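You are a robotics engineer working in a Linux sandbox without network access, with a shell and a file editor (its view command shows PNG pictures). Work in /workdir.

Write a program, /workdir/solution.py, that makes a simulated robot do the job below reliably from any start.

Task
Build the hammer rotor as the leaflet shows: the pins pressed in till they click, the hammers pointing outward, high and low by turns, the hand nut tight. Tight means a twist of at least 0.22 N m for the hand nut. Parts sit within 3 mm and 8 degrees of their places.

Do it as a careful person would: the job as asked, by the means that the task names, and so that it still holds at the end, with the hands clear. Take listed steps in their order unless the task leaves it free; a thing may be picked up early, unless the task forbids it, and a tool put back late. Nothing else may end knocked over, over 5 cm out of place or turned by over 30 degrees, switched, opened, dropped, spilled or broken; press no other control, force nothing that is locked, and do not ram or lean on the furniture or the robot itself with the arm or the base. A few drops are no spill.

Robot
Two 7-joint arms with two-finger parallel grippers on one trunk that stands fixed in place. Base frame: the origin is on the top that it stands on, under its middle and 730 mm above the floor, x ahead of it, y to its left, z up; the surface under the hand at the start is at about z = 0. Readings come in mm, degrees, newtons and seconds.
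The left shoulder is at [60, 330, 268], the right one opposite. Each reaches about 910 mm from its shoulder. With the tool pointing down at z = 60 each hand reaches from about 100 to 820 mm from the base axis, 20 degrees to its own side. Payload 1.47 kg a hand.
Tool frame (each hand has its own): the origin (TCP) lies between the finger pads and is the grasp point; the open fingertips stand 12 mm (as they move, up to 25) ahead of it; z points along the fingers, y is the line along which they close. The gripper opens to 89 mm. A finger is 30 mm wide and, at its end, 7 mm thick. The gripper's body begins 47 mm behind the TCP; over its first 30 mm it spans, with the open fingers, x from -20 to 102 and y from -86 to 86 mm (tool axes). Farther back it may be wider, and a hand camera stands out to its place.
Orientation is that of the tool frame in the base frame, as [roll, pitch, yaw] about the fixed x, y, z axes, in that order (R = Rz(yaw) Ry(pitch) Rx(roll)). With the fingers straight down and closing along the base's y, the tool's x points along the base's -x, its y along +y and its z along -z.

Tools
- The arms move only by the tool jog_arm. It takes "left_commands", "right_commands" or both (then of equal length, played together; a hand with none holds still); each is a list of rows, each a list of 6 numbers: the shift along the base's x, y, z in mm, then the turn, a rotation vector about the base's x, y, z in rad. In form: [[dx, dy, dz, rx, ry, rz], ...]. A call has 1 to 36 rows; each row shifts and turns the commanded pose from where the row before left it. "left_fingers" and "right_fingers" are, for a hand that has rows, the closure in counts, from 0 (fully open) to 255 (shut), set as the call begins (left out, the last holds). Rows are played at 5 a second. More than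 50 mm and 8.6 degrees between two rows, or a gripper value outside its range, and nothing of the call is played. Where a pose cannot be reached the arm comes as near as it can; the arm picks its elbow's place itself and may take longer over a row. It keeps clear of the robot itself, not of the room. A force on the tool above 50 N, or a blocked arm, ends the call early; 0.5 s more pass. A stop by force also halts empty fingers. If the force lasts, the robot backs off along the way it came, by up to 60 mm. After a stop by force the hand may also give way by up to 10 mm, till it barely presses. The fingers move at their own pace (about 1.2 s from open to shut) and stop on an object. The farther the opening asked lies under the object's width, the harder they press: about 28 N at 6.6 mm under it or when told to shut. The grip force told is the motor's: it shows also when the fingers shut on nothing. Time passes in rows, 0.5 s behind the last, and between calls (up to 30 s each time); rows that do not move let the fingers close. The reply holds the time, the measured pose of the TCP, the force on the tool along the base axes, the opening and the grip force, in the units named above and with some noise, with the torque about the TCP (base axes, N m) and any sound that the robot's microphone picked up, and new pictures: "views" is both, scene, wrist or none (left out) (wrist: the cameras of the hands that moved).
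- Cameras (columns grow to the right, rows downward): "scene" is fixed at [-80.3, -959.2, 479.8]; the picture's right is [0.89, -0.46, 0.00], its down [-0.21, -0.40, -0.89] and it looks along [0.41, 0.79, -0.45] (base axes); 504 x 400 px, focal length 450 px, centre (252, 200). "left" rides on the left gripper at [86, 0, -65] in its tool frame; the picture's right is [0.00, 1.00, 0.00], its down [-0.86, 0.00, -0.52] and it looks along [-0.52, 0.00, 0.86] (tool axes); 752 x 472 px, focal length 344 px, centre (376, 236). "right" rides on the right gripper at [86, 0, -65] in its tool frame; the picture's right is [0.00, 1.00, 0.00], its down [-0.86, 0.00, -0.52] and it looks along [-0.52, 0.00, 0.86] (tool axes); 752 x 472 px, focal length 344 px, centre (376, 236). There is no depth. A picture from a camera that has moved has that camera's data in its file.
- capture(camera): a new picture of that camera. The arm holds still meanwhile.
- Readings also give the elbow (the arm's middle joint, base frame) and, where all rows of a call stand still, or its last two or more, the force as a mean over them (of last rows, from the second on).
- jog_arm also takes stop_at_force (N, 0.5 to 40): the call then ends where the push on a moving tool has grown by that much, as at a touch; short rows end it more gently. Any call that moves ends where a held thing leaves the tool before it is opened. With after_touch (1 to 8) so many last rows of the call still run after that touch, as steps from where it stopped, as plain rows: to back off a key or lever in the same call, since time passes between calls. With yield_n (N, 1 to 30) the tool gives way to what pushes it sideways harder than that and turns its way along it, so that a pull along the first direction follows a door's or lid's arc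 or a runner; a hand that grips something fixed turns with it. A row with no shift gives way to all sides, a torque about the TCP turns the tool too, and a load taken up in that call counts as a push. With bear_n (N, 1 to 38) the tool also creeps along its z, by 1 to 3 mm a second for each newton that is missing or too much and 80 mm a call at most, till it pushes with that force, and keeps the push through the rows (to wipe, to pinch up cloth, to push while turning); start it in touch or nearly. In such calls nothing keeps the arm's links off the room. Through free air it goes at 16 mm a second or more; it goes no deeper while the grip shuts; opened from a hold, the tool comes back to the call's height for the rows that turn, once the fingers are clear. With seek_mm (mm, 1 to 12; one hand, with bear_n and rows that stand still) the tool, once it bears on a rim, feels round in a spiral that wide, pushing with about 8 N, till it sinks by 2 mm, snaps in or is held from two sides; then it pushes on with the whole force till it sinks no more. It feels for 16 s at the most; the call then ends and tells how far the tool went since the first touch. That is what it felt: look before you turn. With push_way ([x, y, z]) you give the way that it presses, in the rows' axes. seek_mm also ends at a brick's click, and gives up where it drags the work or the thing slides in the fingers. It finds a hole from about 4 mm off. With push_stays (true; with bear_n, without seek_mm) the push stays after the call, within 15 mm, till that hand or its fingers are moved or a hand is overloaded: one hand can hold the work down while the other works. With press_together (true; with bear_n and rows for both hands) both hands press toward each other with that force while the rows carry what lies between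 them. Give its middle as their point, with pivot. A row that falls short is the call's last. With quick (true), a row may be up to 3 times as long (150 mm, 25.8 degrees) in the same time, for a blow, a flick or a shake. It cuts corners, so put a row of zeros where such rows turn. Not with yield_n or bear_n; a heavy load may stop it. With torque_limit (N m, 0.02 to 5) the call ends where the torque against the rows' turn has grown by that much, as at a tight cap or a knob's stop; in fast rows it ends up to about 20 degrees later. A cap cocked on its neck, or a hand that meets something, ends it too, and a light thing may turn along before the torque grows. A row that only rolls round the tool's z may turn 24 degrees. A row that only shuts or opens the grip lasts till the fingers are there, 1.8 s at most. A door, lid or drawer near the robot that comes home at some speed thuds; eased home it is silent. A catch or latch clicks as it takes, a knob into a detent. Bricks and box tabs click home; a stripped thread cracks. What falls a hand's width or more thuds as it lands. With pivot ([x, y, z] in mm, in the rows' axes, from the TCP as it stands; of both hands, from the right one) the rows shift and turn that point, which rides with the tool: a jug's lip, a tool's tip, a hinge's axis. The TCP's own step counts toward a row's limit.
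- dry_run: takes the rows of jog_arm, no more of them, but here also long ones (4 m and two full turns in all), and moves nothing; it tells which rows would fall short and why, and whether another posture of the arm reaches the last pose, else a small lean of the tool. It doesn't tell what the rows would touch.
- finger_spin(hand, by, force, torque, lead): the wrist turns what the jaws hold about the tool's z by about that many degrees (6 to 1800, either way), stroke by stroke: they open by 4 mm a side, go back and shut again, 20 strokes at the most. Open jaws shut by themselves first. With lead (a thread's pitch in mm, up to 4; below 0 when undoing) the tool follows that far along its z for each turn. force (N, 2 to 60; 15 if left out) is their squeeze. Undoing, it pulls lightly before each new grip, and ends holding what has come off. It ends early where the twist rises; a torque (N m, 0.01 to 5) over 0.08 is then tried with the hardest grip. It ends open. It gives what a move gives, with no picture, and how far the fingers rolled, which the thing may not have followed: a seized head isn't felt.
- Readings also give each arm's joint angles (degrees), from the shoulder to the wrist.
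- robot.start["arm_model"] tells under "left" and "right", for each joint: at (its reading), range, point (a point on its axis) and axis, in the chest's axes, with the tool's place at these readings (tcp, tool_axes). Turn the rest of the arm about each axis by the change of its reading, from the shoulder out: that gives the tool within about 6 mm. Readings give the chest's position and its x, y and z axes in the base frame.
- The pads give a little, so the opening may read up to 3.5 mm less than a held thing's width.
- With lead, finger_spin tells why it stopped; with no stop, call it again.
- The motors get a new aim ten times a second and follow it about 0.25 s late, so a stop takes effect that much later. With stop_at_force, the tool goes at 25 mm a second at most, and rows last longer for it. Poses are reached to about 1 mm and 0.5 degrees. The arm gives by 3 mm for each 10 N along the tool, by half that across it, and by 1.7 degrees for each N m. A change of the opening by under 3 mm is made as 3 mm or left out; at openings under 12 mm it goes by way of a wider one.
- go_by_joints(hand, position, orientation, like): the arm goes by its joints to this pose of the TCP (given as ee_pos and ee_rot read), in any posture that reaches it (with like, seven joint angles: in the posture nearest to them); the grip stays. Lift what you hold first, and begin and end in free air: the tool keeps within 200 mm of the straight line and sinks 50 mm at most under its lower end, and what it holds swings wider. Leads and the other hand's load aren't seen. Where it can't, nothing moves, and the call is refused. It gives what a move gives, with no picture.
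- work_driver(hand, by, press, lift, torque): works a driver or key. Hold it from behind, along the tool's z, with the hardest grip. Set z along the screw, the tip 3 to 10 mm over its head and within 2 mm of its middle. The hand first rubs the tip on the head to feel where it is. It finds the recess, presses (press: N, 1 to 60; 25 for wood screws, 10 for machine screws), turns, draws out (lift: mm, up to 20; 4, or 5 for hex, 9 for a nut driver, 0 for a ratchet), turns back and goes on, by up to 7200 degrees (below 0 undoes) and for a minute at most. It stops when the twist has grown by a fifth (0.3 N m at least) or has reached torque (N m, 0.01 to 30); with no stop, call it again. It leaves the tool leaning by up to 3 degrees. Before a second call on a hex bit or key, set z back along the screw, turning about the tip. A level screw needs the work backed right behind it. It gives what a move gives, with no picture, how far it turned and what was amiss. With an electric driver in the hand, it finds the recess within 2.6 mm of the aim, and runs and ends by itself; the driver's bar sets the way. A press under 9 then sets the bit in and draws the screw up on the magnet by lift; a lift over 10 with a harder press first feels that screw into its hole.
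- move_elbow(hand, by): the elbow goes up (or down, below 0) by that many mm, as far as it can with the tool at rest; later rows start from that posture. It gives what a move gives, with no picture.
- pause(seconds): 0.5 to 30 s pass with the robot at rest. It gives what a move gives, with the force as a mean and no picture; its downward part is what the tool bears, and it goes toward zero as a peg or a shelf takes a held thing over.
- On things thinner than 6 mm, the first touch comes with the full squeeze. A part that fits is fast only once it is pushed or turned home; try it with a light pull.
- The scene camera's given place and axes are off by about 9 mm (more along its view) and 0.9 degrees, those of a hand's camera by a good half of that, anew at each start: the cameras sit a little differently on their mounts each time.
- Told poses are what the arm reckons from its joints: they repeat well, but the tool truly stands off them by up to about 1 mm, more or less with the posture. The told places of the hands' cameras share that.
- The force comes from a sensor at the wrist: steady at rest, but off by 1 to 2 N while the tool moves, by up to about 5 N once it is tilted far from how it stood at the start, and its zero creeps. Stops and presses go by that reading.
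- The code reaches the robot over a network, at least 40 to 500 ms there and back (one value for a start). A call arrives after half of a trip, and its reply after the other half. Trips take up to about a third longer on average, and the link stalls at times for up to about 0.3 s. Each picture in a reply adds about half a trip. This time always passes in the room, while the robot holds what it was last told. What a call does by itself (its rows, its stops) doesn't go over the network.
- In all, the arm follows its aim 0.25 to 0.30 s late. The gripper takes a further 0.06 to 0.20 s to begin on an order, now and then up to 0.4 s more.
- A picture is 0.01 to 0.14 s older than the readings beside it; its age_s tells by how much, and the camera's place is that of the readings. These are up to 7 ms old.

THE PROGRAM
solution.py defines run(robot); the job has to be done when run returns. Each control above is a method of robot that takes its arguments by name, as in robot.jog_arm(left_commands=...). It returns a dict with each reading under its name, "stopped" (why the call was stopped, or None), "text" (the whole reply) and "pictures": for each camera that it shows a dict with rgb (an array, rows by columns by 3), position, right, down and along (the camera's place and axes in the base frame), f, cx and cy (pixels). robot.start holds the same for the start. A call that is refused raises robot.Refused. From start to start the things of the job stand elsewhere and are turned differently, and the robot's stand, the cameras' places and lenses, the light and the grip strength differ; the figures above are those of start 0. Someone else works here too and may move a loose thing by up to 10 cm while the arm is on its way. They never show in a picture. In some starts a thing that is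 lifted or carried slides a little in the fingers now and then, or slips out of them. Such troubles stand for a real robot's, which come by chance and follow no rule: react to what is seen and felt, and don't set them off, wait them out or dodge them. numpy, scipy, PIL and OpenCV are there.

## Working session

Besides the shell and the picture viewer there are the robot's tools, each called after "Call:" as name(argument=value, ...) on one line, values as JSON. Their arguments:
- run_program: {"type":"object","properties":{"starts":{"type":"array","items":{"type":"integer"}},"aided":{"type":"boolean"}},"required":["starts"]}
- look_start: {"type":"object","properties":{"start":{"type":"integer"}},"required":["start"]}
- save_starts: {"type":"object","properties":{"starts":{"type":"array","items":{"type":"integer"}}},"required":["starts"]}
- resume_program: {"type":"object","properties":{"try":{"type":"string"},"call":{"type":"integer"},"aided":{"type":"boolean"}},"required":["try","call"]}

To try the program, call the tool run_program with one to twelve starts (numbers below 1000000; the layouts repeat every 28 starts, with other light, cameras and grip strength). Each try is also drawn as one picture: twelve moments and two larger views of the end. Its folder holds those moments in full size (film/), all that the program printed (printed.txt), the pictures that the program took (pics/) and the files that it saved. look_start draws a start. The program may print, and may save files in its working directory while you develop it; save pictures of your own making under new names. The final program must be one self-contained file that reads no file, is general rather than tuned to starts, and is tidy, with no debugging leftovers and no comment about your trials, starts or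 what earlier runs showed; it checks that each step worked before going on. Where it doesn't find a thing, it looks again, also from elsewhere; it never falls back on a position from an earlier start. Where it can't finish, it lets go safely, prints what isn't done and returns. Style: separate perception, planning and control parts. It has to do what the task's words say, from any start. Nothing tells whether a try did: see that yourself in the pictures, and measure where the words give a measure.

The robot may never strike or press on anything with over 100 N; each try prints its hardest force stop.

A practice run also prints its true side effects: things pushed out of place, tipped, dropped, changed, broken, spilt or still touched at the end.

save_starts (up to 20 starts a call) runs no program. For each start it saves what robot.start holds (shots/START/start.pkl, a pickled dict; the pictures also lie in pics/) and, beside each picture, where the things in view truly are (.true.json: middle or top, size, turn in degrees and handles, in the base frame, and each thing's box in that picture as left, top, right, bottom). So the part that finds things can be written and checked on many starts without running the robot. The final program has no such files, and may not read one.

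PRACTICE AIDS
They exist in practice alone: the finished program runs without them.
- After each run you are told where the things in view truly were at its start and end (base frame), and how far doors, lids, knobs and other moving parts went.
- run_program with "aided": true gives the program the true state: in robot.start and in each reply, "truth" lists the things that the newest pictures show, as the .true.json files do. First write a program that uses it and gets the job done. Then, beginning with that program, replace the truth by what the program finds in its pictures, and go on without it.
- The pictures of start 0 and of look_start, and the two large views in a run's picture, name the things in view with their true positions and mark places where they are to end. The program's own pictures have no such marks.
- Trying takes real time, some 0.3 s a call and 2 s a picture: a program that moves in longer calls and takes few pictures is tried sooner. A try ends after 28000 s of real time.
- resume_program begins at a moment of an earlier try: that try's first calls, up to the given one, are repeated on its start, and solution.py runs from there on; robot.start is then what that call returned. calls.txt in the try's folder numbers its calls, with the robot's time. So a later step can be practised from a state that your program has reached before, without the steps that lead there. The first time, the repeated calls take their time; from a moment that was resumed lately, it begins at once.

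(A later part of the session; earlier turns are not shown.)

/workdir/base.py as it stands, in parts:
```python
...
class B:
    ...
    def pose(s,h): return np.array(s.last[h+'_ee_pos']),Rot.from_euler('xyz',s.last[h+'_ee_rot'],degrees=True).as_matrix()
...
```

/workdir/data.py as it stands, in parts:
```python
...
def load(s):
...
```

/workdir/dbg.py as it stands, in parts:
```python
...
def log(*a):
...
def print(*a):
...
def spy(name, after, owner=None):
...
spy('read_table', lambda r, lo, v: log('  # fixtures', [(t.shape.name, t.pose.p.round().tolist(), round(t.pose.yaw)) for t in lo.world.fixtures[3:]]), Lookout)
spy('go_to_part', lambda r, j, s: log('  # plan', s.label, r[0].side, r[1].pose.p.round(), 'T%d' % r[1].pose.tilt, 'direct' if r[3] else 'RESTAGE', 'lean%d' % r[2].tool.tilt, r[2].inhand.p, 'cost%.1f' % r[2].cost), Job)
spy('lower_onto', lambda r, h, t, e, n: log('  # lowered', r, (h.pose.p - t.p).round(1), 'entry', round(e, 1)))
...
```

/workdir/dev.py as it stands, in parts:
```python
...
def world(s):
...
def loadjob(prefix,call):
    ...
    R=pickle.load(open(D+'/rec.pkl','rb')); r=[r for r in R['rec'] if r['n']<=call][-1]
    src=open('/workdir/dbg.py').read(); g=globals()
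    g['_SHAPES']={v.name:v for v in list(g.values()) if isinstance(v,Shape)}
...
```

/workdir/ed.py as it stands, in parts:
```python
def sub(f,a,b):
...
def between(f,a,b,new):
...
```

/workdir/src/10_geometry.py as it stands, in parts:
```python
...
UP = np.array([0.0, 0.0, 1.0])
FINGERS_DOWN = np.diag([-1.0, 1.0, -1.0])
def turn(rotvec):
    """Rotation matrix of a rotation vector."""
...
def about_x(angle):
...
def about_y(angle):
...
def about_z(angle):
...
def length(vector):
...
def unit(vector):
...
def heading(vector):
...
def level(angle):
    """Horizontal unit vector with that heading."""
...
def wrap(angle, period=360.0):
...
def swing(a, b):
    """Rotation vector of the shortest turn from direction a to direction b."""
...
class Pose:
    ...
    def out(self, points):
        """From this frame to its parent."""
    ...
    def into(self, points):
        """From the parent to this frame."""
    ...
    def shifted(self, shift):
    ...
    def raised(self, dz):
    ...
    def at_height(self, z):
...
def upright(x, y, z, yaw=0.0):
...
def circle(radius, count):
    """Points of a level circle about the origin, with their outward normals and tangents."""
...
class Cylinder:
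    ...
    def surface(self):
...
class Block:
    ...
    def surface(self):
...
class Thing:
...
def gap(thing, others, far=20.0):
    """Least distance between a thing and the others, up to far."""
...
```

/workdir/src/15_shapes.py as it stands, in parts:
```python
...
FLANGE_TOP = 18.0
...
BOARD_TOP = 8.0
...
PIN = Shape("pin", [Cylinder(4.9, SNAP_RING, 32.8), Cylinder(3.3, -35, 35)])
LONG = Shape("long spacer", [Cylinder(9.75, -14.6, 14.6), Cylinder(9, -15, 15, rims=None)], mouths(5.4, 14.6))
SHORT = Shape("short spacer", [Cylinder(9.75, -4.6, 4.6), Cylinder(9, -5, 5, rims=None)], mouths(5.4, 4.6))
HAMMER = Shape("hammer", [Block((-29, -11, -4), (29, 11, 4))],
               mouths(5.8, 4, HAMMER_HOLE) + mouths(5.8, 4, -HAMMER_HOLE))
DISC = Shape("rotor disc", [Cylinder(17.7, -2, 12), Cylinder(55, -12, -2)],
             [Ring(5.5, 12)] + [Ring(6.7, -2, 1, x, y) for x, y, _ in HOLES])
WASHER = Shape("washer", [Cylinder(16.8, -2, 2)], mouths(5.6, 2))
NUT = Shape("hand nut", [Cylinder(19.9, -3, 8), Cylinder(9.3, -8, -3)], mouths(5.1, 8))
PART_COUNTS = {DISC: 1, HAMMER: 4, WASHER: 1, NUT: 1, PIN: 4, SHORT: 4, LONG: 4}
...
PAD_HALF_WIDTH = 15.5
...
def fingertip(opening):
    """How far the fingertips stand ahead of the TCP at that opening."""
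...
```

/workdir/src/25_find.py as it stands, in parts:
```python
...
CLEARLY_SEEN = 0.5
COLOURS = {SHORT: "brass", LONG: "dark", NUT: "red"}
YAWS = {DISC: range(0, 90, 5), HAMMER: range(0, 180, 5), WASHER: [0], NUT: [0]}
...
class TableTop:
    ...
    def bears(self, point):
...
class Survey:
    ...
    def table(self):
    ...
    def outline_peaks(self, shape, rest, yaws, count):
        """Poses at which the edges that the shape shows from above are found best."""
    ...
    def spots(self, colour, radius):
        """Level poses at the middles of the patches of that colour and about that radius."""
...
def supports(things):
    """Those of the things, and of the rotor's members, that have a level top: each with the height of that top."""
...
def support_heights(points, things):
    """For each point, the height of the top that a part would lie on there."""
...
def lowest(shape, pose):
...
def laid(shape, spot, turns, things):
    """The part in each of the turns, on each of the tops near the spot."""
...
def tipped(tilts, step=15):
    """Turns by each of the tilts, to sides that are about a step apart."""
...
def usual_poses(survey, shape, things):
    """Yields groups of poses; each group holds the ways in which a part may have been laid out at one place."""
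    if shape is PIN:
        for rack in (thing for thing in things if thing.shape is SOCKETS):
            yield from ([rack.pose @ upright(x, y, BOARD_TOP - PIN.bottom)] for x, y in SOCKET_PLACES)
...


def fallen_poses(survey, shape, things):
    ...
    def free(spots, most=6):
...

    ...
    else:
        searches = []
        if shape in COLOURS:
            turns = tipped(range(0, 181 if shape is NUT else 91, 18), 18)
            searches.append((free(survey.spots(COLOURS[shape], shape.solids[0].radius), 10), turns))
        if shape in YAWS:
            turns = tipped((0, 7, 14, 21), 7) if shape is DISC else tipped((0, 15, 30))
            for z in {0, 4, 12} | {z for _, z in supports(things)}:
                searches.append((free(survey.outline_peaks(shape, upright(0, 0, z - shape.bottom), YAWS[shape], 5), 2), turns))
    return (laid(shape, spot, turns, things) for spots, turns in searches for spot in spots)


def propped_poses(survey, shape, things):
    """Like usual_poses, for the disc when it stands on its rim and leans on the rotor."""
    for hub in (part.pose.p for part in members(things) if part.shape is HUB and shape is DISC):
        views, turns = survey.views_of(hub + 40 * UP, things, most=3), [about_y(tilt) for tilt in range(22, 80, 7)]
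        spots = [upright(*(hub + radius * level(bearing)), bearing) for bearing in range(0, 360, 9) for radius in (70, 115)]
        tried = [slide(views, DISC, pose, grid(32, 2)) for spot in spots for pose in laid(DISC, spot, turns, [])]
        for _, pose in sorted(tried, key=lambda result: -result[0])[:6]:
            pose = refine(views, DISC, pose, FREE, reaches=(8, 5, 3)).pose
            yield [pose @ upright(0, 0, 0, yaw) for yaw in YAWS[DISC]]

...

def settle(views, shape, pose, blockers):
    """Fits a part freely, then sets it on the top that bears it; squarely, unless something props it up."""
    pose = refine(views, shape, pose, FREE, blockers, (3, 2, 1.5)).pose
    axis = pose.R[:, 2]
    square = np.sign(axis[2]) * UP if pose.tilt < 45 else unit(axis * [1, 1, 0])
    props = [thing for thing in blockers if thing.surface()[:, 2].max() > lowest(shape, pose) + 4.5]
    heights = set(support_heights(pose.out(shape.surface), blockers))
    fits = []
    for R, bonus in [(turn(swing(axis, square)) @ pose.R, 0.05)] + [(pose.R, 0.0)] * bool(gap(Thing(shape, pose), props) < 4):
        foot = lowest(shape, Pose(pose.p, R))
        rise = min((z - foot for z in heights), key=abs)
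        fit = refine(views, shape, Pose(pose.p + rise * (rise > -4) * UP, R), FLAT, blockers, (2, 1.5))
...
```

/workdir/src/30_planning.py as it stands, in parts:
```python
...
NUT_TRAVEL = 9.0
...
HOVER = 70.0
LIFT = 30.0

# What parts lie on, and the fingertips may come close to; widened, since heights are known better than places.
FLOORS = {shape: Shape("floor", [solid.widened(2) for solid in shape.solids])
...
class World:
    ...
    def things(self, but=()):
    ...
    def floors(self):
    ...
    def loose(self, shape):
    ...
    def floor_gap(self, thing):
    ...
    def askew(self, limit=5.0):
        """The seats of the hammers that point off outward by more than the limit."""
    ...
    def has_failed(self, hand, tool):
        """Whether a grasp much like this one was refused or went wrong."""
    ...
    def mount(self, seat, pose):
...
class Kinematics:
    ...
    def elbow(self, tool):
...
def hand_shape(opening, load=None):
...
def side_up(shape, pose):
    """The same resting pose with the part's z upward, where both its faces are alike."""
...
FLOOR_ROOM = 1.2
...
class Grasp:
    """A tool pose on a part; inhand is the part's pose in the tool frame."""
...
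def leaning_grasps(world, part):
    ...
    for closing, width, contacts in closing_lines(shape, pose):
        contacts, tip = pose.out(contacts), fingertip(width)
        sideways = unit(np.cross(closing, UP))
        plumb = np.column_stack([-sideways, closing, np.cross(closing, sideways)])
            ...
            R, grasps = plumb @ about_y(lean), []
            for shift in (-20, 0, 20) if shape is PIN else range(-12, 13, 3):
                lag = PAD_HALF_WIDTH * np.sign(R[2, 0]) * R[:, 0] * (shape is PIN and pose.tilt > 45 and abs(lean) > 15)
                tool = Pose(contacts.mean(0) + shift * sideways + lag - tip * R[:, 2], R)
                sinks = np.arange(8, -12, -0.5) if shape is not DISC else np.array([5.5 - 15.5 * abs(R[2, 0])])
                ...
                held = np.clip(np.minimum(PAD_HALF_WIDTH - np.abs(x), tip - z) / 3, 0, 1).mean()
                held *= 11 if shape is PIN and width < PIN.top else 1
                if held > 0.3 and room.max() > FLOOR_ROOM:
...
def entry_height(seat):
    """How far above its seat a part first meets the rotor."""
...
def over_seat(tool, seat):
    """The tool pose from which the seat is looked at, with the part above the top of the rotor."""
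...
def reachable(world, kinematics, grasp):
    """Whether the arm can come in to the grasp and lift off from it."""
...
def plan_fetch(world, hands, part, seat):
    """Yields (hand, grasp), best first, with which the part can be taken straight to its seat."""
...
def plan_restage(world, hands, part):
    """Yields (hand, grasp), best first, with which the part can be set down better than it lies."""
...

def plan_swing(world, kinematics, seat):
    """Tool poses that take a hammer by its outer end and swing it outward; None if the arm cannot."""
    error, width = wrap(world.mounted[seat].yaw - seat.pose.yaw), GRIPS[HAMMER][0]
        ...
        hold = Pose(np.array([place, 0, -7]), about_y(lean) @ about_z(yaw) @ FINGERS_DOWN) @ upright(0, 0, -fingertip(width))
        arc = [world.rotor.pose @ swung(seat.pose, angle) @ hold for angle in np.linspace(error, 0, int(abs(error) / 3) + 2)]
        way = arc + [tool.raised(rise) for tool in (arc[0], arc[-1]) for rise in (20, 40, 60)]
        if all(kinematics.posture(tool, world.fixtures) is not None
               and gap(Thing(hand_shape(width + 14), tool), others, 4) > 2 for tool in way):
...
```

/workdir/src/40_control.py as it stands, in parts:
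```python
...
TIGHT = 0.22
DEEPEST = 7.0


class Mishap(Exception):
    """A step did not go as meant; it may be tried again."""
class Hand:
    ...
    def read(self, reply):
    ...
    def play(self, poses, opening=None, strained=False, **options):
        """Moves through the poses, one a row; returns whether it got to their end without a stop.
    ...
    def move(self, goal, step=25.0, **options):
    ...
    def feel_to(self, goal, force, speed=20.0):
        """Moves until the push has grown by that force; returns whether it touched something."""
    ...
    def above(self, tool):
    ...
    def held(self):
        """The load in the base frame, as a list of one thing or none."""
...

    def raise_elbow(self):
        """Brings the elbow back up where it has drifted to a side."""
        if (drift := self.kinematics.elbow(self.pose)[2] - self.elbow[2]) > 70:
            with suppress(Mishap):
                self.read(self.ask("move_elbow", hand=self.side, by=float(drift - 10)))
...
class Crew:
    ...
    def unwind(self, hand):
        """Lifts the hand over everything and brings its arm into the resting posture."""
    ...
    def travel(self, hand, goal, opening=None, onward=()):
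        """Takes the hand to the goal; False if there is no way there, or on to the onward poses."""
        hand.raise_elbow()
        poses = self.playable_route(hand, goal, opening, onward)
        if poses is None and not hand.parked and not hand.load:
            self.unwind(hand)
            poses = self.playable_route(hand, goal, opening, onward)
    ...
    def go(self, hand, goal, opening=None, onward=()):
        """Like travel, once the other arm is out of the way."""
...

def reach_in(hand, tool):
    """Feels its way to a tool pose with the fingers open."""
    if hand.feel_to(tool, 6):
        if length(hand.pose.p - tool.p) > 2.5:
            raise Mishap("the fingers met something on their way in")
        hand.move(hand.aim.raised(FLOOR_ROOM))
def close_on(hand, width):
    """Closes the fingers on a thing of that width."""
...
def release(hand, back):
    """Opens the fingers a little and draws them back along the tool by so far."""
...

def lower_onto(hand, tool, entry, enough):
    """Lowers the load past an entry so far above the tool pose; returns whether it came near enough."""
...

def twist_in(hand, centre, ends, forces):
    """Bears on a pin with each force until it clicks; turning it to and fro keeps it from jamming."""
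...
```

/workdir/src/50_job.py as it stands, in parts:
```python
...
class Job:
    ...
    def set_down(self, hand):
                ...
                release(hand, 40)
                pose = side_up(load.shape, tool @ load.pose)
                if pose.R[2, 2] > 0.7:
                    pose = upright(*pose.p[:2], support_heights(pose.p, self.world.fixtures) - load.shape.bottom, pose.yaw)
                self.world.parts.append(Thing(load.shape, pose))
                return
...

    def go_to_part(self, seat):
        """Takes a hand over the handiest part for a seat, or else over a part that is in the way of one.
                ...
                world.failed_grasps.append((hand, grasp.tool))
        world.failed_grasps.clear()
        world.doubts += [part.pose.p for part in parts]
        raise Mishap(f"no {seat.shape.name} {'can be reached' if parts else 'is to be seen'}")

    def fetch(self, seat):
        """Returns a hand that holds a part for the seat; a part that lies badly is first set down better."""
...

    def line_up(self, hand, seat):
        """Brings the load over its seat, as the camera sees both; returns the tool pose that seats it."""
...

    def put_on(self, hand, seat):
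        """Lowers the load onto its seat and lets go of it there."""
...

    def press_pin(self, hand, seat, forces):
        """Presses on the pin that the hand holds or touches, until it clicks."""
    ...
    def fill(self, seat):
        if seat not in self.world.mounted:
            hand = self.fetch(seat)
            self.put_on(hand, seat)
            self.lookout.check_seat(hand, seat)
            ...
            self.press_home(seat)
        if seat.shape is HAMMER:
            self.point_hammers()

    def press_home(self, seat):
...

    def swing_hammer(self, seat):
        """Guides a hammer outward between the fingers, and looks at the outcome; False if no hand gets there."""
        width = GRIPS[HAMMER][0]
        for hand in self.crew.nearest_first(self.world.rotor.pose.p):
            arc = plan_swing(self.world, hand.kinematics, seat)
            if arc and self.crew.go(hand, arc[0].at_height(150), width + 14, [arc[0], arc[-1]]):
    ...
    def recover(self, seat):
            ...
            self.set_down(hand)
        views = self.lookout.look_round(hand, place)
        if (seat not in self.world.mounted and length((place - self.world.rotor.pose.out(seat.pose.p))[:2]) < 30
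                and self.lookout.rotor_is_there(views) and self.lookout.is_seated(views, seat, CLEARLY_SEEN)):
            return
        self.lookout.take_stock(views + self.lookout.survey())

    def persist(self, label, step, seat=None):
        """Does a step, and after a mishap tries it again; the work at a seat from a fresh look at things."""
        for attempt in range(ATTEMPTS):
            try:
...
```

```bash
cd /workdir && ./lg 025_start217 | grep -m1 -B10 -A6 "hardest at 50" | cut -c1-420;  ./lg 025_start217 | awk '$1>=451 && $1<=456 {p=1} /#/ && p {print; if (++n>14) exit}' | cut -c1-250; ./lg 025_start218 | awk '$1>=237 && $1<=246' | cut -c1-400
```

```text
  # track short spacer [0.9 1.1 0. ] [ 0.  0. -0.] q0.87 n65 TRUE-est [-0.1 -0.6  0. ] y126.0 T0
163 t376 {right 18 stop_at_force: 6} [232.5 341.9 33.7] [-179.8 0.0 90.0] F [-0.4 -0.5 0.6] T [0.11 -0.02 0.01] w 36.0 0.0 ez354  | 
164 t377 {right 1 f255} [232.7 342.0 34.5] [-179.9 -0.1 90.0] F [0.7 -0.4 2.0] T [0.06 -0.04 0.0] w 18.9 28.2 ez356  | 
165 t379 {right 4} [232.5 342.0 63.8] [-179.8 -0.1 90.0] F [0.0 -0.1 -0.1] T [0.01 0.0 0.0] w 18.9 28.4 ez367  | 
== mark 165 holding lower spacer 2 wall627
167 t382 {right 10} [430.8 214.6 148.2] [-179.9 -0.1 78.2] F [-0.3 -0.4 -0.2] T [0.06 -0.04 0.01] w 18.9 28.0 ez433  | 
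168 t383 {right 1 views: wrist} [430.5 214.9 148.0] [-179.9 -0.1 78.2] F [-0.1 -0.3 -0.4] T [0.05 -0.01 0.01] w 18.9 27.9 ez433  | 
  # load [0. 0. 0.] [0. 0. 0.] q0.67 n65 TRUE-est [-0.4 -0.6  0.5] y114.0 T0
  # track rotor [1.2 0.8 0. ] [0.  0.  0.4] q0.66 n393 TRUE-est [ 0.2 -0.4  0. ] y99.0 T0
169 t386 {right 9 stop_at_force: 6} [431.1 215.6 106.5] [-179.9 -0.1 78.2] F [0.1 -0.2 -0.2] T [0.03 0.02 0.0] w 18.9 28.1 ez423  | 
170 t393 {right 31 stop_at_force: 7} [431.5 216.5 44.3] [-179.9 -0.1 78.2] F [-0.3 -0.7 0.2] T [0.11 -0.04 0.01] w 18.9 27.9 ez400 STOP | stops so far: 1 the hardest at 50 N stopped in row 30 (right hand): the force on the tool passed its limit at 50 N (the readings are from after the stop); the commanded pose is now the measured one
  # lowered True [-0.2  0.2 -0.2] entry 58.0
171 t394 {right 1 f170} [431.6 216.8 44.7] [-179.9 -0.1 78.2] F [0.0 -0.4 0.0] T [0.06 0.01 0.0] w 29.1 0.1 ez401  | stops so far: 1 the hardest at 50 N
172 t397 {right 7} [431.9 216.5 140.0] [-179.9 -0.1 78.3] F [-0.1 -0.2 -0.2] T [0.03 0.0 0.0] w 29.1 0.1 ez432  | stops so far: 1 the hardest at 50 N
173 t398 {right 1 views: wrist} [432.2 216.4 140.1] [-179.9 -0.1 78.2] F [0.0 -0.1 0.2] T [0.01 0.0 0.0] w 29.1 0.0 ez432  | stops so far: 1 the hardest at 50 N
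  # track rotor [-0.1  0.2  0. ] [0.  0.  0.4] q0.64 n426 TRUE-est [ 0.3 -0.6  0. ] y99.0 T0
  # seated short spacer 90 [0.7 0.2 0.5] [-0.3  1.   0. ] q0.70 n55
  # plan washer left [425.  23.   2.] T0 direct lean0 [ 0.   0.  23.9] cost3.9
  # track washer [ 0.3 -0.1  0. ] [0. 0. 0.] q0.80 n76 TRUE-est [ 0.8 -0.1 -0. ] y-80.0 T0
## washer: the fingers closed to 0 mm instead of 34 mm
  # track rotor [ 0.1 -0.2  0. ] [ 0.   0.  -0.2] q0.58 n1705 TRUE-est [0.8 0.1 0. ] y99.0 T0
  # find_rotor [ 0.1 -0.2  0. ] [ 0.   0.  -0.2] q0.58 n1705
  # parts hand  520,-261,16 q0.71; washe 465,58,2 q0.78;
  # fixtures [(board [364.0 449.0 0.0] 0) (sockets [364.0 449.0 0.0] 0) (board [374.0 -163.0 0.0] 4) (rails [374.0 -163.0 0.0] 4) (pedestal [374.0 -163.0 0.0] 4) (leaflet [566.0 206.0 0.0] -1)]
  # plan washer left [465.  58.   2.] T0 direct lean0 [ 0.   0.  23.9] cost3.9
  # track washer [0.6 0.  0. ] [-0.  0. -0.] q0.82 n76 TRUE-est [ 0.9  0.1 -0. ] y-84.0 T0
## washer: the washer did not come up in the fingers
  # track rotor [-0.1  0.1  0. ] [0.  0.  0.3] q0.57 n1681 TRUE-est [ 0.9 -0.   0. ] y99.0 T0
  # find_rotor [-0.1  0.   0. ] [  -0.    -0.  -179.7] q0.59 n1679
  # parts hand  520,-261,16 q0.84; washe 477,62,2 q0.78;
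  # fixtures [(board [364.0 449.0 0.0] 0) (sockets [364.0 449.0 0.0] 0) (board [375.0 -162.0 0.0] 4) (rails [375.0 -162.0 0.0] 4) (pedestal [375.0 -162.0 0.0] 4) (leaflet [566.0 205.0 0.0] -1)]
  # plan washer left [477.  62.   2.] T0 direct lean0 [ 0.   0.  23.9] cost3.9
238 t464 {right 26} [500.9 -71.0 184.9] [179.9 47.8 -62.8] F [-0.7 0.0 0.6] T [-0.11 -0.12 -0.04] w 10.1 27.7 ez499  | 
239 t465 {right 1 views: wrist} [500.7 -70.7 184.8] [180.0 47.8 -62.7] F [-0.6 0.0 0.4] T [-0.09 -0.11 -0.03] w 10.1 27.7 ez499  | 
240 t470 {right 20 stop_at_force: 6} [498.7 -70.5 84.1] [179.9 47.8 -63.5] F [-0.5 0.3 0.5] T [-0.12 -0.1 0.0] w 10.1 28.2 ez461  | 
241 t472 {right 10 stop_at_force: 7} [498.7 -70.4 79.9] [-179.9 48.2 -63.3] F [-0.5 0.4 1.1] T [-0.09 -0.1 -0.01] w 9.7 28.0 ez459 STOP | stopped in row 5 (right hand): asked force
242 t473 {right 8 stop_at_force: 10} [499.1 -70.7 79.8] [179.7 48.0 -63.9] F [-0.3 0.2 1.3] T [-0.06 -0.08 -0.01] w 9.7 28.2 ez460 STOP | stopped in row 4 (right hand): asked force
243 t490 {right 2 bear_n: 8 seek_mm: 4 push_way: [0 0 -1]} [499.9 -75.8 75.2] [-179.2 48.0 -59.2] F [1.7 -0.2 9.3] T [0.07 -0.07 -0.04] w 9.7 28.2 ez457  | the right tool went since the first touch: [0.3 -4.8 -4.1]
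244 t494 {right 14 bear_n: 9 push_way: [0 0 -1]} [499.2 -75.8 74.7] [-179.5 48.2 -59.6] F [1.3 0.2 7.7] T [0.08 -0.1 -0.06] w 10.1 28.1 ez459  | 
245 t497 {right 14 bear_n: 12 push_way: [0 0 -1]} [500.3 -75.6 73.6] [-179.3 48.2 -59.6] F [1.0 -0.4 11.4] T [0.15 -0.01 -0.04] w 9.7 28.4 ez461  | 
246 t500 {right 14 bear_n: 15 push_way: [0 0 -1]} [501.1 -76.3 72.0] [-179.3 48.5 -59.5] F [1.1 -0.9 14.5] T [0.25 0.03 -0.08] w 9.7 27.9 ez461  | 
```

```bash
cd /workdir && cat ed.py && cat > p2.py <<'EOF'
from ed import *
# squared poses
sub('25_find.py','''def settle(views, shape, pose, blockers):''','''def squared(pose):
    """The nearest pose at which a part's axis is upright or level."""
    axis = pose.R[:, 2]
    square = np.sign(axis[2]) * UP if pose.tilt < 45 else unit(axis * [1, 1, 0])
    return Pose(pose.p, turn(swing(axis, square)) @ pose.R)


def settle(views, shape, pose, blockers):''')
between('25_find.py','''    axis = pose.R[:, 2]
    square = np.sign(axis[2]) * UP if pose.tilt < 45 else unit(axis * [1, 1, 0])
    props''','''        foot = lowest''','''    props = [thing for thing in blockers if thing.surface()[:, 2].max() > lowest(shape, pose) + 4.5]
    is_propped = bool(gap(Thing(shape, pose), props) < 4)
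    heights = set(support_heights(pose.out(shape.surface), blockers))
    fits = []
    for R, bonus in [(squared(pose).R, 0.05)] + [(pose.R, 0.0)] * is_propped:
''')
EOF
python3 p2.py; sed -n '/^def squared/,/^def overlaps/p' src/25_find.py
```

```text
def sub(f,a,b):
    f='/workdir/src/'+f.removesuffix('.py')+'.py'; s=open(f).read(); assert a in s,(f,a); open(f,'w').write(s.replace(a,b))
def between(f,a,b,new):
    f='/workdir/src/'+f.removesuffix('.py')+'.py'; s=open(f).read(); i=s.index(a); j=s.index(b,i+1) if b else len(s); open(f,'w').write(s[:i]+new+s[j:])
def squared(pose):
    """The nearest pose at which a part's axis is upright or level."""
    axis = pose.R[:, 2]
    square = np.sign(axis[2]) * UP if pose.tilt < 45 else unit(axis * [1, 1, 0])
    return Pose(pose.p, turn(swing(axis, square)) @ pose.R)


def settle(views, shape, pose, blockers):
    """Fits a part freely, then sets it on the top that bears it; squarely, unless something props it up."""
    pose = refine(views, shape, pose, FREE, blockers, (3, 2, 1.5)).pose
    props = [thing for thing in blockers if thing.surface()[:, 2].max() > lowest(shape, pose) + 4.5]
    is_propped = bool(gap(Thing(shape, pose), props) < 4)
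    heights = set(support_heights(pose.out(shape.surface), blockers))
    fits = []
    for R, bonus in [(squared(pose).R, 0.05)] + [(pose.R, 0.0)] * is_propped:
        foot = lowest(shape, Pose(pose.p, R))
        rise = min((z - foot for z in heights), key=abs)
        fit = refine(views, shape, Pose(pose.p + rise * (rise > -4) * UP, R), FLAT, blockers, (2, 1.5))
        fits.append((fit.quality + bonus, fit))
    fit = max(fits, key=lambda rated: rated[0])[1]
    in_socket = any(thing.shape is SOCKETS and thing.distance(fit.pose.p - 25 * UP) < 0 for thing in blockers)
    if shape is PIN and not in_socket:
        fit = judge(views, PIN, ring_down(views, fit.pose, blockers), blockers)
    return allow_for_shine(views, shape, fit)


def overlaps(thing, others):
```

```bash
cd /workdir && cat > p3.py <<'EOF'
from ed import *
# hammers that lie flat on any top
between('25_find.py','''    if shape is PIN:
        streaks''','''    return (laid(shape, spot''','''    searches = []
    if shape is PIN:
        streaks = [spot @ upright(0, aside, 0)
                   for spot in free(survey.streaks("gleam", 32, 2.5)) for aside in (-4, 0, 4)]
        searches.append((streaks, [about_y(tilt) for tilt in range(50, 131, 5)]))
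        searches += [(free(survey.outline_peaks(PIN, upright(0, 0, z - PIN.bottom), [0], 20)), [np.eye(3)])
                     for z in (0, BOARD_TOP)]
    if shape is HAMMER:
        angles = itertools.product((-7, 0, 7), range(-27, 28, 9), (-40, -20, 0, 20, 40, 90))
        turns = [about_z(yaw) @ about_y(pitch) @ about_x(roll) for yaw, pitch, roll in angles]
        searches.append((free(survey.streaks("dark", 28, 10)), turns))
    if shape in COLOURS:
        turns = tipped(range(0, 181 if shape is NUT else 91, 18), 18)
        searches.append((free(survey.spots(COLOURS[shape], shape.solids[0].radius), 10), turns))
    if shape in YAWS:
        turns = tipped((0, 7, 14, 21), 7) if shape is DISC else tipped((0, 12) if shape is HAMMER else (0, 15, 30))
        for z in {0, 4, 12} | {z for _, z in supports(things)}:
            peaks = survey.outline_peaks(shape, upright(0, 0, z - shape.bottom), YAWS[shape], 4 + PART_COUNTS[shape])
            searches.append((free(peaks, 2), turns))
''')
sub('30_planning.py','''            for shift in (-20, 0, 20) if shape is PIN else range(-12, 13, 3):
                lag = PAD_HALF_WIDTH * np.sign(R[2, 0]) * R[:, 0] * (shape is PIN and pose.tilt > 45 and abs(lean) > 15)
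''','''            for shift in (-20, 0, 20) if slender else range(-12, 13, 3):
                lag = PAD_HALF_WIDTH * np.sign(R[2, 0]) * R[:, 0] * (slender and pose.tilt > 45 and abs(lean) > 15)
''')
sub('30_planning.py','''held *= 11 if shape is PIN and width < PIN.top else 1''','''held *= 11 if slender else 1''')
sub('30_planning.py','''        contacts, tip = pose.out(contacts), fingertip(width)
''','''        contacts, tip, slender = pose.out(contacts), fingertip(width), shape is PIN and width < PIN.top
''')
# lowering
sub('40_control.py','DEEPEST = 7.0\n','')
between('40_control.py','def lower_onto','def twist_in','''def peck(hand, tool, entry):
    """Tries the places round a tool pose, one by one, until the load passes the entry so far above it."""
    for shift in circle(2.5, 6)[0]:
        hand.move(hand.aim.at_height(tool.p[2] + entry + 4))
        hand.move(tool.shifted(shift).raised(entry + 4))
        hand.feel_to(tool.shifted(shift).raised(-6), 5, 10)
        if not hand.load or hand.above(tool) < entry - 3:
            return


def lower_onto(hand, tool, entry, enough):
    """Lowers the load past an entry so far above the tool pose; returns whether it rests near enough to that."""
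    if hand.feel_to(tool.raised(entry + 5), 6, 25) and hand.above(tool) > entry + 8:
        return False
    may_pivot = tool.tilt > 30
    for force in (5,) if may_pivot else (7, 10):
        if hand.load and hand.above(tool) > min(enough, 2.5):
            hand.feel_to(tool.raised(-6), force, 12)
    if hand.load and hand.above(tool) > max(enough, entry - 4):
        if may_pivot:
            peck(hand, tool, entry)
        else:
            hand.play([hand.aim] * 2, bear_n=8, seek_mm=4, push_way=[0, 0, -1])
        if hand.load and enough < hand.above(tool) < entry:
            hand.feel_to(hand.aim.at_height(tool.p[2] - 6), 9, 12)
    return hand.above(tool) < enough and bool(hand.stopped or hand.above(tool) > -4.5)


''')
sub('40_control.py','''    def raise_elbow(self):
        """Brings the elbow back up where it has drifted to a side."""
        if (drift := self.kinematics.elbow(self.pose)[2] - self.elbow[2]) > 70:
''','''    def elbow_drift(self):
        """How far the elbow has drifted to a side and so lies lower than the plans assume."""
        return self.kinematics.elbow(self.pose)[2] - self.elbow[2]

    def raise_elbow(self):
        if (drift := self.elbow_drift()) > 70:
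''')
sub('40_control.py','''        hand.raise_elbow()
        poses =''','''        hand.raise_elbow()
        if hand.elbow_drift() > 130 and not hand.load:
            self.unwind(hand)
        poses =''')
sub('50_job.py','''            reach_in(hand, tool)
            close_on(hand, grasp.width)
''','''            reach_in(hand, tool)
            if part.shape is WASHER and self.world.floor_gap(Thing(hand_shape(grasp.width), tool)) < 3:
                hand.feel_to(tool.raised(-7), 3, 6)
            close_on(hand, grasp.width)
''')
between('50_job.py','''                pose = side_up(load.shape, tool @ load.pose)''','''                self.world.parts.append''','''                pose = squared(side_up(load.shape, tool @ load.pose))
                pose = pose.raised(support_heights(pose.p, self.world.fixtures) - lowest(load.shape, pose))
''')
between('50_job.py','''    def put_on''','''    def press_pin''','''    def insert(self, hand, seat, tool):
        """Lowers the load onto its seat; returns whether it may be let go there."""
        rest, enough = {NUT: (NUT_TRAVEL, 1.6), PIN: (4, 4)}.get(seat.shape, (0, 6))
        hand.heard_click = False
        if not lower_onto(hand, tool.raised(rest), entry_height(seat) - rest, enough) or not hand.load:
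            return not hand.load
        if seat.shape is NUT:
            self.start_thread(hand)
        if seat.shape is PIN:
            self.press_pin(hand, seat, (9, 12, 15))
            return hand.heard_click or tool.tilt < 30 or length((hand.held()[0].pose.p - (tool @ hand.load.pose).p)[:2]) < 3
        return True

    def put_on(self, hand, seat):
        """Brings the load onto its seat and lets go of it there."""
        for _ in range(3):
            tool = self.line_up(hand, seat)
            if self.insert(hand, seat, tool):
                release(hand, max(140 - hand.pose.p[2], 35))
                return
            hand.feel_to(hand.aim.at_height(over_seat(tool, seat).p[2]), 12, 25)
        raise Mishap("it does not go onto its seat")

''')
sub('50_job.py','''        if seat not in self.world.mounted:
            hand = self.fetch(seat)''','''        if seat not in self.world.mounted:
            self.point_hammers()
            hand = self.fetch(seat)''')
sub('50_job.py','''        if seat.shape is HAMMER:
            self.point_hammers()
''','')
EOF
python3 p3.py; cat > t35.py <<'EOF'
from t34 import *
for a in sys.argv[1:]:
    run,d=a.split(':'); job=jobat(run,int(d)); w=job.world
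    print(run,w.rotor.pose.p,w.rotor.pose.yaw,list(s.label for s in w.mounted)[-1],plans(job,[p for p in w.parts if p.pose.tilt>5 or length(p.pose.p-w.rotor.pose.p)<150]))
EOF
python3 t35.py 025_start218:258 025_start199:489 025_start200:510 025_start220:608
```

```text
025_start218 [452.86 -27.13   0.  ] 59.631979452266 pin 3 long  [309, 399, 10] T90 Rr35 2s; pin [556, -58, 5] T90 Rlier4 3s; short [203, 155, 10] T90 Rr4 2s
025_start199 [358.66 -86.26   0.  ] 42.27683016330408 upper spacer 2 long  [420, -59, 17] T43 None 2s; short [209, 325, 10] T39 Rl29 1s
025_start200 [436.91 -86.54   0.  ] 6.509431170614613 upper spacer 3 rotor [428, -150, 55] T65 Rr10 0s
025_start220 [ 355.81 -108.65    0.  ] 26.613535643959295 upper spacer 3 rotor [372, -173, 55] T63 Rr4 0s
```

```bash
cd /workdir && cat > p4.py <<'EOF'
from ed import *
sub('30_planning.py','''def plan_swing(''','''def ways_out(world, part):
    """Yields (room won, heading) for the level directions in which a part can slide into the open."""
    obstacles = world.obstacles([part])
    before = gap(part, obstacles, 40)
    for bearing in range(0, 360, 15):
        poses = [part.pose.shifted(share * PUSH * level(bearing)) for share in (0.2, 0.4, 0.7, 1)]
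        rooms = [gap(Thing(part.shape, pose), obstacles, 40) for pose in poses]
        if (min(rooms) > min(before, 2) - 1.5 and rooms[-1] > before + 5
                and all(gap(Thing(part.shape, pose.raised(4)), world.floors()) > -2.5 for pose in poses)
                and (support_heights(poses[-1].p, world.fixtures) > 0 or world.table.bears(poses[-1].p))):
            yield rooms[-1] - before, bearing


def plan_push(world, hands, part):
    """Yields (hand, start, end), best first: tool poses between which the shut fingertips push a part free."""
    fist, obstacles, options = hand_shape(0), world.obstacles([part]), []
    leans = [np.eye(3)] + [about_x(angle) for angle in (25, -25, 45, -45)] + [about_y(-25), about_y(-45)]
    for (room, bearing), lean, yaw in itertools.product(ways_out(world, part), leans, (0, 90, 180, 270)):
        R = about_z(bearing) @ lean @ about_z(yaw) @ FINGERS_DOWN
        options.append((Pose(part.pose.p, R).tilt / 3 + 4 * (yaw % 180 == 0) - room, bearing, R))
    for _, bearing, R in sorted(options, key=lambda option: option[0]):
        tool = Pose(part.pose.p - fingertip(0) * R[:, 2], R)
        tool = tool.raised(max(lowest(part.shape, part.pose) + 2, part.pose.p[2] - 4) - lowest(fist, tool))
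        behind = (tool.shifted(-back * level(bearing)).raised(rise) for back in range(12, 80, 3) for rise in (0, 4, 8))
        start = next((pose for pose in behind if gap(Thing(fist, pose), [part]) > 3), None)
        ...


def plan_swing(''')
EOF
echo skip
```

```text
skip
```

```bash
cd /workdir && cat > p4.py <<'EOF'
from ed import *
sub('30_planning.py','LIFT = 30.0\n','LIFT = 30.0\nPUSH = 50\n')
sub('30_planning.py','''def plan_swing(''','''def ways_out(world, part):
    """Yields (room won, heading) for the level directions in which a part can slide into the open."""
    obstacles = world.obstacles([part])
    before = gap(part, obstacles, 40)
    for bearing in range(0, 360, 15):
        poses = [part.pose.shifted(share * PUSH * level(bearing)) for share in (0.2, 0.4, 0.7, 1)]
        rooms = [gap(Thing(part.shape, pose), obstacles, 40) for pose in poses]
        if (min(rooms) > min(before, 2) - 1.5 and rooms[-1] > min(before + 5, 35)
                and all(gap(Thing(part.shape, pose.raised(4)), world.floors()) > -2.5 for pose in poses)
                and (support_heights(poses[-1].p, world.fixtures) > 0 or world.table.bears(poses[-1].p))):
            yield rooms[-1] - before, bearing


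def plan_push(world, hands, part):
    """Yields (hand, start, end), best first: tool poses between which the shut fingertips push a part free."""
    def is_free(tool, backs=(0,), others=None):
        fists = (Thing(fist, tool @ upright(0, 0, -back)) for back in backs)
        return all(gap(thing, others or obstacles, 4) > 2.5 and world.floor_gap(thing) > FLOOR_ROOM for thing in fists)

    fist, obstacles, options = hand_shape(0), world.obstacles([part]), []
    leans = [about_x(angle) for angle in (0, 25, -25, 45, -45)] + [about_y(angle) for angle in (-25, -45, 25)]
    foot, top = part.surface()[:, 2].min(), part.surface()[:, 2].max()
    for (room, bearing), lean, yaw in itertools.product(ways_out(world, part), leans, (0, 90, 180, 270)):
        R = about_z(bearing) @ lean @ about_z(yaw) @ FINGERS_DOWN
        tool = Pose(part.pose.p - fingertip(0) * R[:, 2], R)
        for z in {foot + 2, max(foot + 2, top - 10)}:
            cost = tool.tilt / 3 + 4 * (yaw % 180 == 0) + (z - foot) / 4 - room
            options.append((cost, level(bearing), tool.raised(z - lowest(fist, tool))))
    for _, way, tool in sorted(options, key=lambda option: option[0]):
        behind = (tool.shifted(-back * way) for back in range(12, 150, 3))
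        start = next((pose for pose in behind if gap(Thing(fist, pose), [part], 4) > 3), tool)
        if is_free(start, (0, 20, 45, HOVER), obstacles + [part]):
            ends = list(itertools.takewhile(is_free, (start.shifted(step * way) for step in range(20, PUSH + 6, 5))))
            for hand in hands if ends and is_free(ends[-1], (20, 45, HOVER)) else ():
                if not world.has_failed(hand, start) and all(
                        reachable(world, hand.kinematics, Grasp(pose, part.pose, 0)) for pose in (start, ends[-1])):
                    yield hand, start, ends[-1]


def plan_swing(''')
sub('50_job.py','''        world.failed_grasps.clear()
        world.doubts += [part.pose.p for part in parts]
''','''        world.failed_grasps.clear()
        world.doubts += [part.pose.p for part in parts]
        if any(map(self.push_free, parts)):
            raise Mishap("it had to be pushed into the open")
''')
sub('50_job.py','''    def go_to_part(self, seat):''','''    def push_free(self, part):
        """Pushes a part that cannot be taken as it lies with the shut fingertips; False if no hand can."""
        for hand, start, end in itertools.islice(plan_push(self.world, self.hands, part), 8):
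            if self.crew.go(hand, start @ upright(0, 0, -HOVER), 0, [start, end]):
                if not hand.feel_to(start, 5):
                    hand.feel_to(end, 5, 12)
                hand.move(hand.aim @ upright(0, 0, -HOVER))
                return True
        return False

    def go_to_part(self, seat):''')
between('50_job.py','''        views = self.lookout.look_round(hand, place)''','''    def persist''','''        views = self.lookout.look_round(hand, place)
        if (seat not in self.world.mounted and length((place - self.world.rotor.pose.out(seat.pose.p))[:2]) < 30
                and self.lookout.rotor_is_there(views) and self.lookout.is_seated(views, seat, CLEARLY_SEEN)):
            return
        with suppress(Mishap):
            views += self.lookout.look_for_rotor(hand)
        self.lookout.take_stock(views + self.lookout.survey())

''')
EOF
python3 p4.py; cat > t36.py <<'EOF'
from t34 import *
job=jobat('025_start199',489); w=job.world
p=[p for p in w.parts if p.shape is LONG and p.pose.tilt>20][0]
t=time.time(); print(list(ways_out(w,p)))
for h,a,b in itertools.islice(plan_push(w,job.hands,p),4): print(h.side,a.p,a.R[:,2],a.yaw,b.p-a.p,round(time.time()-t))
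print(time.time()-t, p.pose.R[:,2])
EOF
python3 t36.py
```

```text
[(np.float64(30.61966082509894), 0), (np.float64(25.910614616902045), 15), (np.float64(21.034982382167655), 30), (np.float64(15.864118664725671), 45), (np.float64(13.370121095686608), 60), (np.float64(9.975805167009193), 75), (np.float64(7.275312649772115), 90), (np.float64(12.710277757148857), 105), (np.float64(17.165809733885432), 120), (np.float64(11.676365630136951), 285), (np.float64(23.922675153030262), 300), (np.float64(36.2508686808562), 315), (np.float64(36.2508686808562), 330), (np.float64(36.177809002706965), 345)]
right [447.28 -84.79  27.25] [-0.37 -0.21 -0.91] -60.00000000000002 [-10.    17.32   0.  ] 4
left [447.28 -84.79  27.25] [-0.37 -0.21 -0.91] -60.00000000000002 [-10.    17.32   0.  ] 4
right [447.28 -84.79  27.25] [-0.37 -0.21 -0.91] 119.99999999999999 [-10.    17.32   0.  ] 4
left [447.28 -84.79  27.25] [-0.37 -0.21 -0.91] 119.99999999999999 [-10.    17.32   0.  ] 4
4.50039005279541 [-0.67  0.12  0.73]
```

```bash
cd /workdir && cat > t37.py <<'EOF'
from t34 import *
import random
rnd=random.Random(int(sys.argv[1]))
job=jobat('025_start199',489); w=job.world
w.parts=[p for p in w.parts if length(p.pose.p-w.rotor.pose.p)>150]
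n=0
while n<int(sys.argv[2]):
    sh=rnd.choice([LONG,SHORT]); r=rnd.uniform(25,95); b=rnd.uniform(0,360)
    R=about_z(rnd.uniform(0,360))@about_y(rnd.choice([0,90,90]))
    z=FLANGE_TOP*(r<53); pose=Pose(w.rotor.pose.out(r*level(b)),R)
    if sh is LONG and 58<r<68 and rnd.random()<.6: pose=Pose(pose.p,w.rotor.pose.R@about_z(b)@about_y(-43))
    pose=pose.raised(z-lowest(sh,pose)); p=Thing(sh,pose)
    if gap(p,w.things())<-.5: continue
    n+=1; w.parts.append(p); t=time.time()
    seat=[s for s in job.seats if s.shape is sh and s not in w.mounted][0]
    k='D' if next(plan_fetch(w,job.hands,p,seat),None) else 'R' if next(plan_restage(w,job.hands,p),None) else None
    if not k:
        q=next(plan_push(w,job.hands,p),None)
        k=q and 'PUSH %d by %d lean %d'%(heading(q[2].p-q[1].p)-w.rotor.pose.yaw,length(q[2].p-q[1].p),q[1].tilt)
    print(sh.name[:5],'r%d b%d (%d) T%d'%(r,b,wrap(b,180),pose.tilt),k,'%.0fs'%(time.time()-t),flush=True); w.parts.pop()
EOF
(python3 t37.py 1 25 > v/o1 &  python3 t37.py 2 25 > v/o2; wait); cat v/o1 v/o2 | sort -k5 | column -c 200
```

```text
bash: column: command not found
```

```bash
cd /workdir && cat v/o1 v/o2 | sort -k6 | paste - - | cut -c1-150
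```

```text
long  r87 b140 (-39) T0 D 0s	long  r77 b49 (49) T0 D 1s
long  r87 b220 (40) T0 D 1s	short r70 b60 (60) T0 D 1s
long  r86 b334 (-25) T0 D 2s	long  r92 b155 (-24) T0 D 2s
short r90 b300 (-59) T0 D 2s	long  r79 b122 (-57) T0 D 3s
long  r83 b242 (62) T0 D 3s	short r77 b149 (-30) T0 D 3s
short r52 b43 (43) T0 D 8s	short r69 b345 (-14) T0 None 11s
short r70 b89 (89) T90 None 11s	long  r49 b25 (25) T90 None 15s
short r27 b9 (9) T90 None 15s	long  r46 b211 (31) T90 None 17s
long  r51 b308 (-51) T90 None 18s	short r40 b233 (53) T90 None 18s
short r50 b309 (-50) T90 None 18s	short r79 b260 (80) T90 None 18s
short r80 b93 (-86) T90 None 20s	long  r51 b124 (-55) T90 None 22s
short r34 b134 (-45) T90 None 22s	short r37 b242 (62) T0 None 74s
short r31 b238 (58) T0 None 76s	short r60 b6 (6) T90 None 7s
long  r27 b330 (-29) T0 None 86s	long  r33 b134 (-45) T0 None 96s
short r66 b177 (-2) T90 None 9s	short r71 b163 (-16) T90 PUSH -147 by 24 lean 45 9s
short r66 b12 (12) T90 PUSH -72 by 20 lean 45 7s	short r26 b272 (-87) T0 R 14s
long  r76 b156 (-23) T90 R 1s	long  r81 b21 (21) T90 R 1s
long  r88 b272 (-87) T90 R 1s	long  r92 b261 (81) T90 R 1s
short r87 b350 (-9) T90 R 1s	short r89 b149 (-30) T90 R 1s
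short r90 b225 (45) T90 R 1s	long  r85 b287 (-72) T90 R 2s
short r71 b132 (-47) T90 R 2s	short r94 b242 (62) T90 R 2s
long  r76 b188 (8) T90 R 3s	short r76 b326 (-33) T90 R 3s
long  r86 b221 (41) T90 R 4s	long  r94 b229 (49) T90 R 4s
long  r94 b83 (83) T90 R 4s	long  r70 b233 (53) T90 R 5s
long  r86 b110 (-69) T90 R 5s	short r71 b153 (-26) T0 R 8s
```

```bash
cd /workdir && cat > p5.py <<'EOF'
from ed import *
sub('30_planning.py','''def plan_swing(world, kinematics, seat):
    """Tool poses that take a hammer by its outer end and swing it outward; None if the arm cannot."""''','''def plan_swing(world, kinematics, seat, goal):
    """Tool poses that take a hammer by its outer end and swing it to that angle off outward; or None."""''')
sub('30_planning.py','''        arc = [world.rotor.pose @ swung(seat.pose, angle) @ hold for angle in np.linspace(error, 0, int(abs(error) / 3) + 2)]
''','''        arc = [world.rotor.pose @ swung(seat.pose, angle) @ hold
               for angle in np.linspace(error, goal, int(abs(error - goal) / 3) + 2)]
''')
sub('30_planning.py','for step in range(20, PUSH + 6, 5))))','for step in range(10, PUSH + 6, 5))))')
sub('30_planning.py','for hand in hands if ends and is_free','for hand in hands if len(ends) > 3 and is_free')
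sub('50_job.py','''    def swing_hammer(self, seat):
        """Guides a hammer outward between the fingers, and looks at the outcome; False if no hand gets there."""''','''    def swing_hammer(self, seat, goal=0.0):
        """Guides a hammer between the fingers to an angle off outward, and looks; False if no hand gets there."""''')
sub('50_job.py','plan_swing(self.world, hand.kinematics, seat)','plan_swing(self.world, hand.kinematics, seat, goal)')
between('50_job.py','''    def go_to_part(self, seat):''','''    def line_up''','''    def swing_aside(self, part):
        """Swings a hammer away from a part that lies under or beside it; False if there is none to swing."""
        for seat in [seat for seat in self.world.mounted if seat.shape is HAMMER and seat not in self.world.askew(30)]:
            hammer = Thing(HAMMER, self.world.rotor.pose @ self.world.mounted[seat])
            away = -np.sign(hammer.pose.into(part.pose.p)[1])
            if gap(part, [hammer], 35) < 35 and any(self.swing_hammer(seat, away * angle) for angle in (75, 50)):
                return True
        return False

    def go_to_part(self, seat, parts):
        """Takes a hand over the handiest of the parts for a seat, or else over a part that is in the way of one.

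        Returns the hand, the part, the grasp, and whether that grasp takes the part straight to the seat; or None.
        """
        world = self.world
        in_the_way = sorted((other for other in world.parts if other not in parts and gap(other, parts, 40) < 40),
                            key=lambda other: gap(other, parts, 40))
        for suits, part in [(True, part) for part in parts] + [(False, part) for part in parts + in_the_way]:
            plans = plan_fetch(world, self.hands, part, seat) if suits else plan_restage(world, self.hands, part)
            for hand, grasp in plans:
                if self.crew.go(hand, grasp.hover, grasp.opening, grasp.in_and_out):
                    return hand, part, grasp, suits
                world.failed_grasps.append((hand, grasp.tool))
        world.failed_grasps.clear()
        return None

    def fetch(self, seat):
        """Returns a hand that holds a part for the seat; a part that lies badly is first set down better."""
        world = self.world
        for _ in range(7):
            parts = sorted(world.loose(seat.shape),
                           key=lambda part: part.pose.tilt + length(part.pose.p - world.rotor.pose.p) / 100)
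            if plan := self.go_to_part(seat, parts):
                hand, part, grasp, suits = plan
                if self.take(hand, part, grasp):
                    if suits:
                        return hand
                    self.set_down(hand)
            elif not any(map(self.swing_aside, parts)):
                if any(map(self.push_free, parts)):
                    raise Mishap(f"a {seat.shape.name} had to be pushed into the open")
                world.doubts += [part.pose.p for part in parts]
                raise Mishap(f"no {seat.shape.name} {'can be reached' if parts else 'is to be seen'}")
        raise Mishap(f"no {seat.shape.name} could be taken the right way up")

''')
EOF
python3 p5.py
python3 - <<'EOF'
s=open('/workdir/dbg.py').read()
s=s.replace("spy('go_to_part', lambda r, j, s: log(","spy('push_free', lambda r, j, p: log('  # push', p.shape.name, p.pose.p.round(), r), Job)\nspy('swing_hammer', lambda r, j, s, *a: log('  # swing', s.label, a, r), Job)\nspy('peck', lambda r, h, t, e: log('  # pecked', (h.pose.p - t.p).round(1)))\nspy('go_to_part', lambda r, j, s, ps: log('  # no plan', s.label) if not r else log(")
open('/workdir/dbg.py','w').write(s)
EOF
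cat > t36.py <<'EOF'
from t34 import *
job=jobat('025_start199',489); w=job.world
p=[p for p in w.parts if p.shape is LONG and p.pose.tilt>20][0]
for seat in [s for s in w.mounted if s.shape is HAMMER]:
    hm=Thing(HAMMER,w.rotor.pose@w.mounted[seat]); away=-np.sign(hm.pose.into(p.pose.p)[1])
    print(seat.label,gap(p,[hm],35),[bool(plan_swing(w,h.kinematics,seat,away*a)) for h in job.hands for a in (75,50)])
    if gap(p,[hm],35)<35: w.mount(seat,swung(seat.pose,away*70,4)); print(plans(job,[p]))
EOF
python3 t36.py; awk 'length>120 {print FILENAME": "FNR": "$0}' src/*.py
```

```text
hammer 2 35 [True, True, False, False]
hammer 4 35 [True, True, True, True]
hammer 1 12.924177189320353 [True, True, True, True]
long  [420, -59, 17] T43 Rr0 0s
hammer 3 35 [True, True, True, True]
src/15_shapes.py: 78:              for near, far, back, front in ((inner, inner + 22, root - 14, root), (min(inner, 10), knuckle, -90, root - 14))
src/25_find.py: 47:         """Yields each view, the window of cells that it covers at height z, its image there, and where that is valid."""
src/25_find.py: 59:             image, valid = (cv2.warpPerspective(source, warp, (columns, rows), flags=cv2.INTER_LINEAR | cv2.WARP_INVERSE_MAP)
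src/25_find.py: 214:     """The leaflet's stand: a straight foot with table before it and at both its ends, and a sheet that rises from it."""
src/25_find.py: 222:                (table, -20, 4, -w, w), (1 - paper, -20, 4, -w, w), (table, 4, 40, w, w + 28), (table, 4, 40, -w - 28, -w)]
src/25_find.py: 252:     return np.max([flat[..., 2]] + [z * (thing.distance(flat + (z - 2) * UP) < 0) for thing, z in supports(things)], axis=0)
src/25_find.py: 323:         spots = [upright(*(hub + radius * level(bearing)), bearing) for bearing in range(0, 360, 9) for radius in (70, 115)]
src/25_find.py: 370:     return max((slide(views, PIN, Pose(pose.p, pose.R @ about_x(flip)), shifts, blockers)[1] for flip in (0, 180)), key=merit)
src/25_find.py: 485:         _, pose = slide([view], load.shape, Pose(pads + R @ (start.p - pads), R @ start.R), grid(10, 0.7, x / 12, UP), blockers)
src/30_planning.py: 82:         return [seat for seat, pose in self.mounted.items() if seat.shape is HAMMER and abs(wrap(pose.yaw - seat.pose.yaw)) > limit]
src/30_planning.py: 204:     for height, round_shoulder in itertools.product([low] + [z for z in (210, 270, 330, 380) if z > low], (False, True)):
src/30_planning.py: 218:     return filter(None, (route(world, kinematics, start, goal, hand, back) for back in (0, HOVER)[:1 + (start.tilt > 8)]))
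src/30_planning.py: 280:                 yield from ((side * pose.R[:, k], 2 * solid.high[k], list(itertools.product(*spans))) for side in (1, -1))
src/30_planning.py: 332:     return replace(grasp, cost=grasp.cost + 12 - room, opening=min(grasp.width + 2 * play, WIDEST)) if room > 2 else None
src/30_planning.py: 473:                     and world.floor_gap(Thing(hand, tool)) > 0 and reachable(world, kinematics, Grasp(tool, load.pose, width))):
src/30_planning.py: 493:             if any(any(routes(world, hand.kinematics, grasp.tool.raised(LIFT), tool.raised(LIFT), hand_shape(grasp.width, load)))
src/30_planning.py: 542:         hold = Pose(np.array([place, 0, -7]), about_y(lean) @ about_z(yaw) @ FINGERS_DOWN) @ upright(0, 0, -fingertip(width))
src/40_control.py: 53:         return [[*map(float, b.p - a.p), *map(float, rotvec_of(b.R @ a.R.T))] for a, b in zip([self.aim] + poses, poses)]
src/40_control.py: 243:     angles = [0, 0] + [angle for a, b in zip(turns, turns[1:]) for angle in np.linspace(a, b, int(abs(b - a) / 5) + 2)[1:]]
src/40_control.py: 260:         if not hand.play([tool @ upright(0, 0, depth, step) for step in (angle - 1.5, angle, angle, angle)], strained=True):
src/50_job.py: 77:         fit = find_rotor(Survey(views, rotor.pose.p[:2] - 200, rotor.pose.p[:2] + 200), rotor) if views else Fit(rotor.pose)
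src/50_job.py: 240:             return hand.heard_click or tool.tilt < 30 or length((hand.held()[0].pose.p - (tool @ hand.load.pose).p)[:2]) < 3
src/50_job.py: 256:         ends = [free_turn(self.world, hand.kinematics, hand.aim.raised(3), hand.opening, centre, most) for most in (20, -20)]
src/50_job.py: 282:             if gap(Thing(hand_shape(0), tool), self.world.fixtures) > 15 and self.crew.go(hand, tool.raised(50), 0, [tool]):
```

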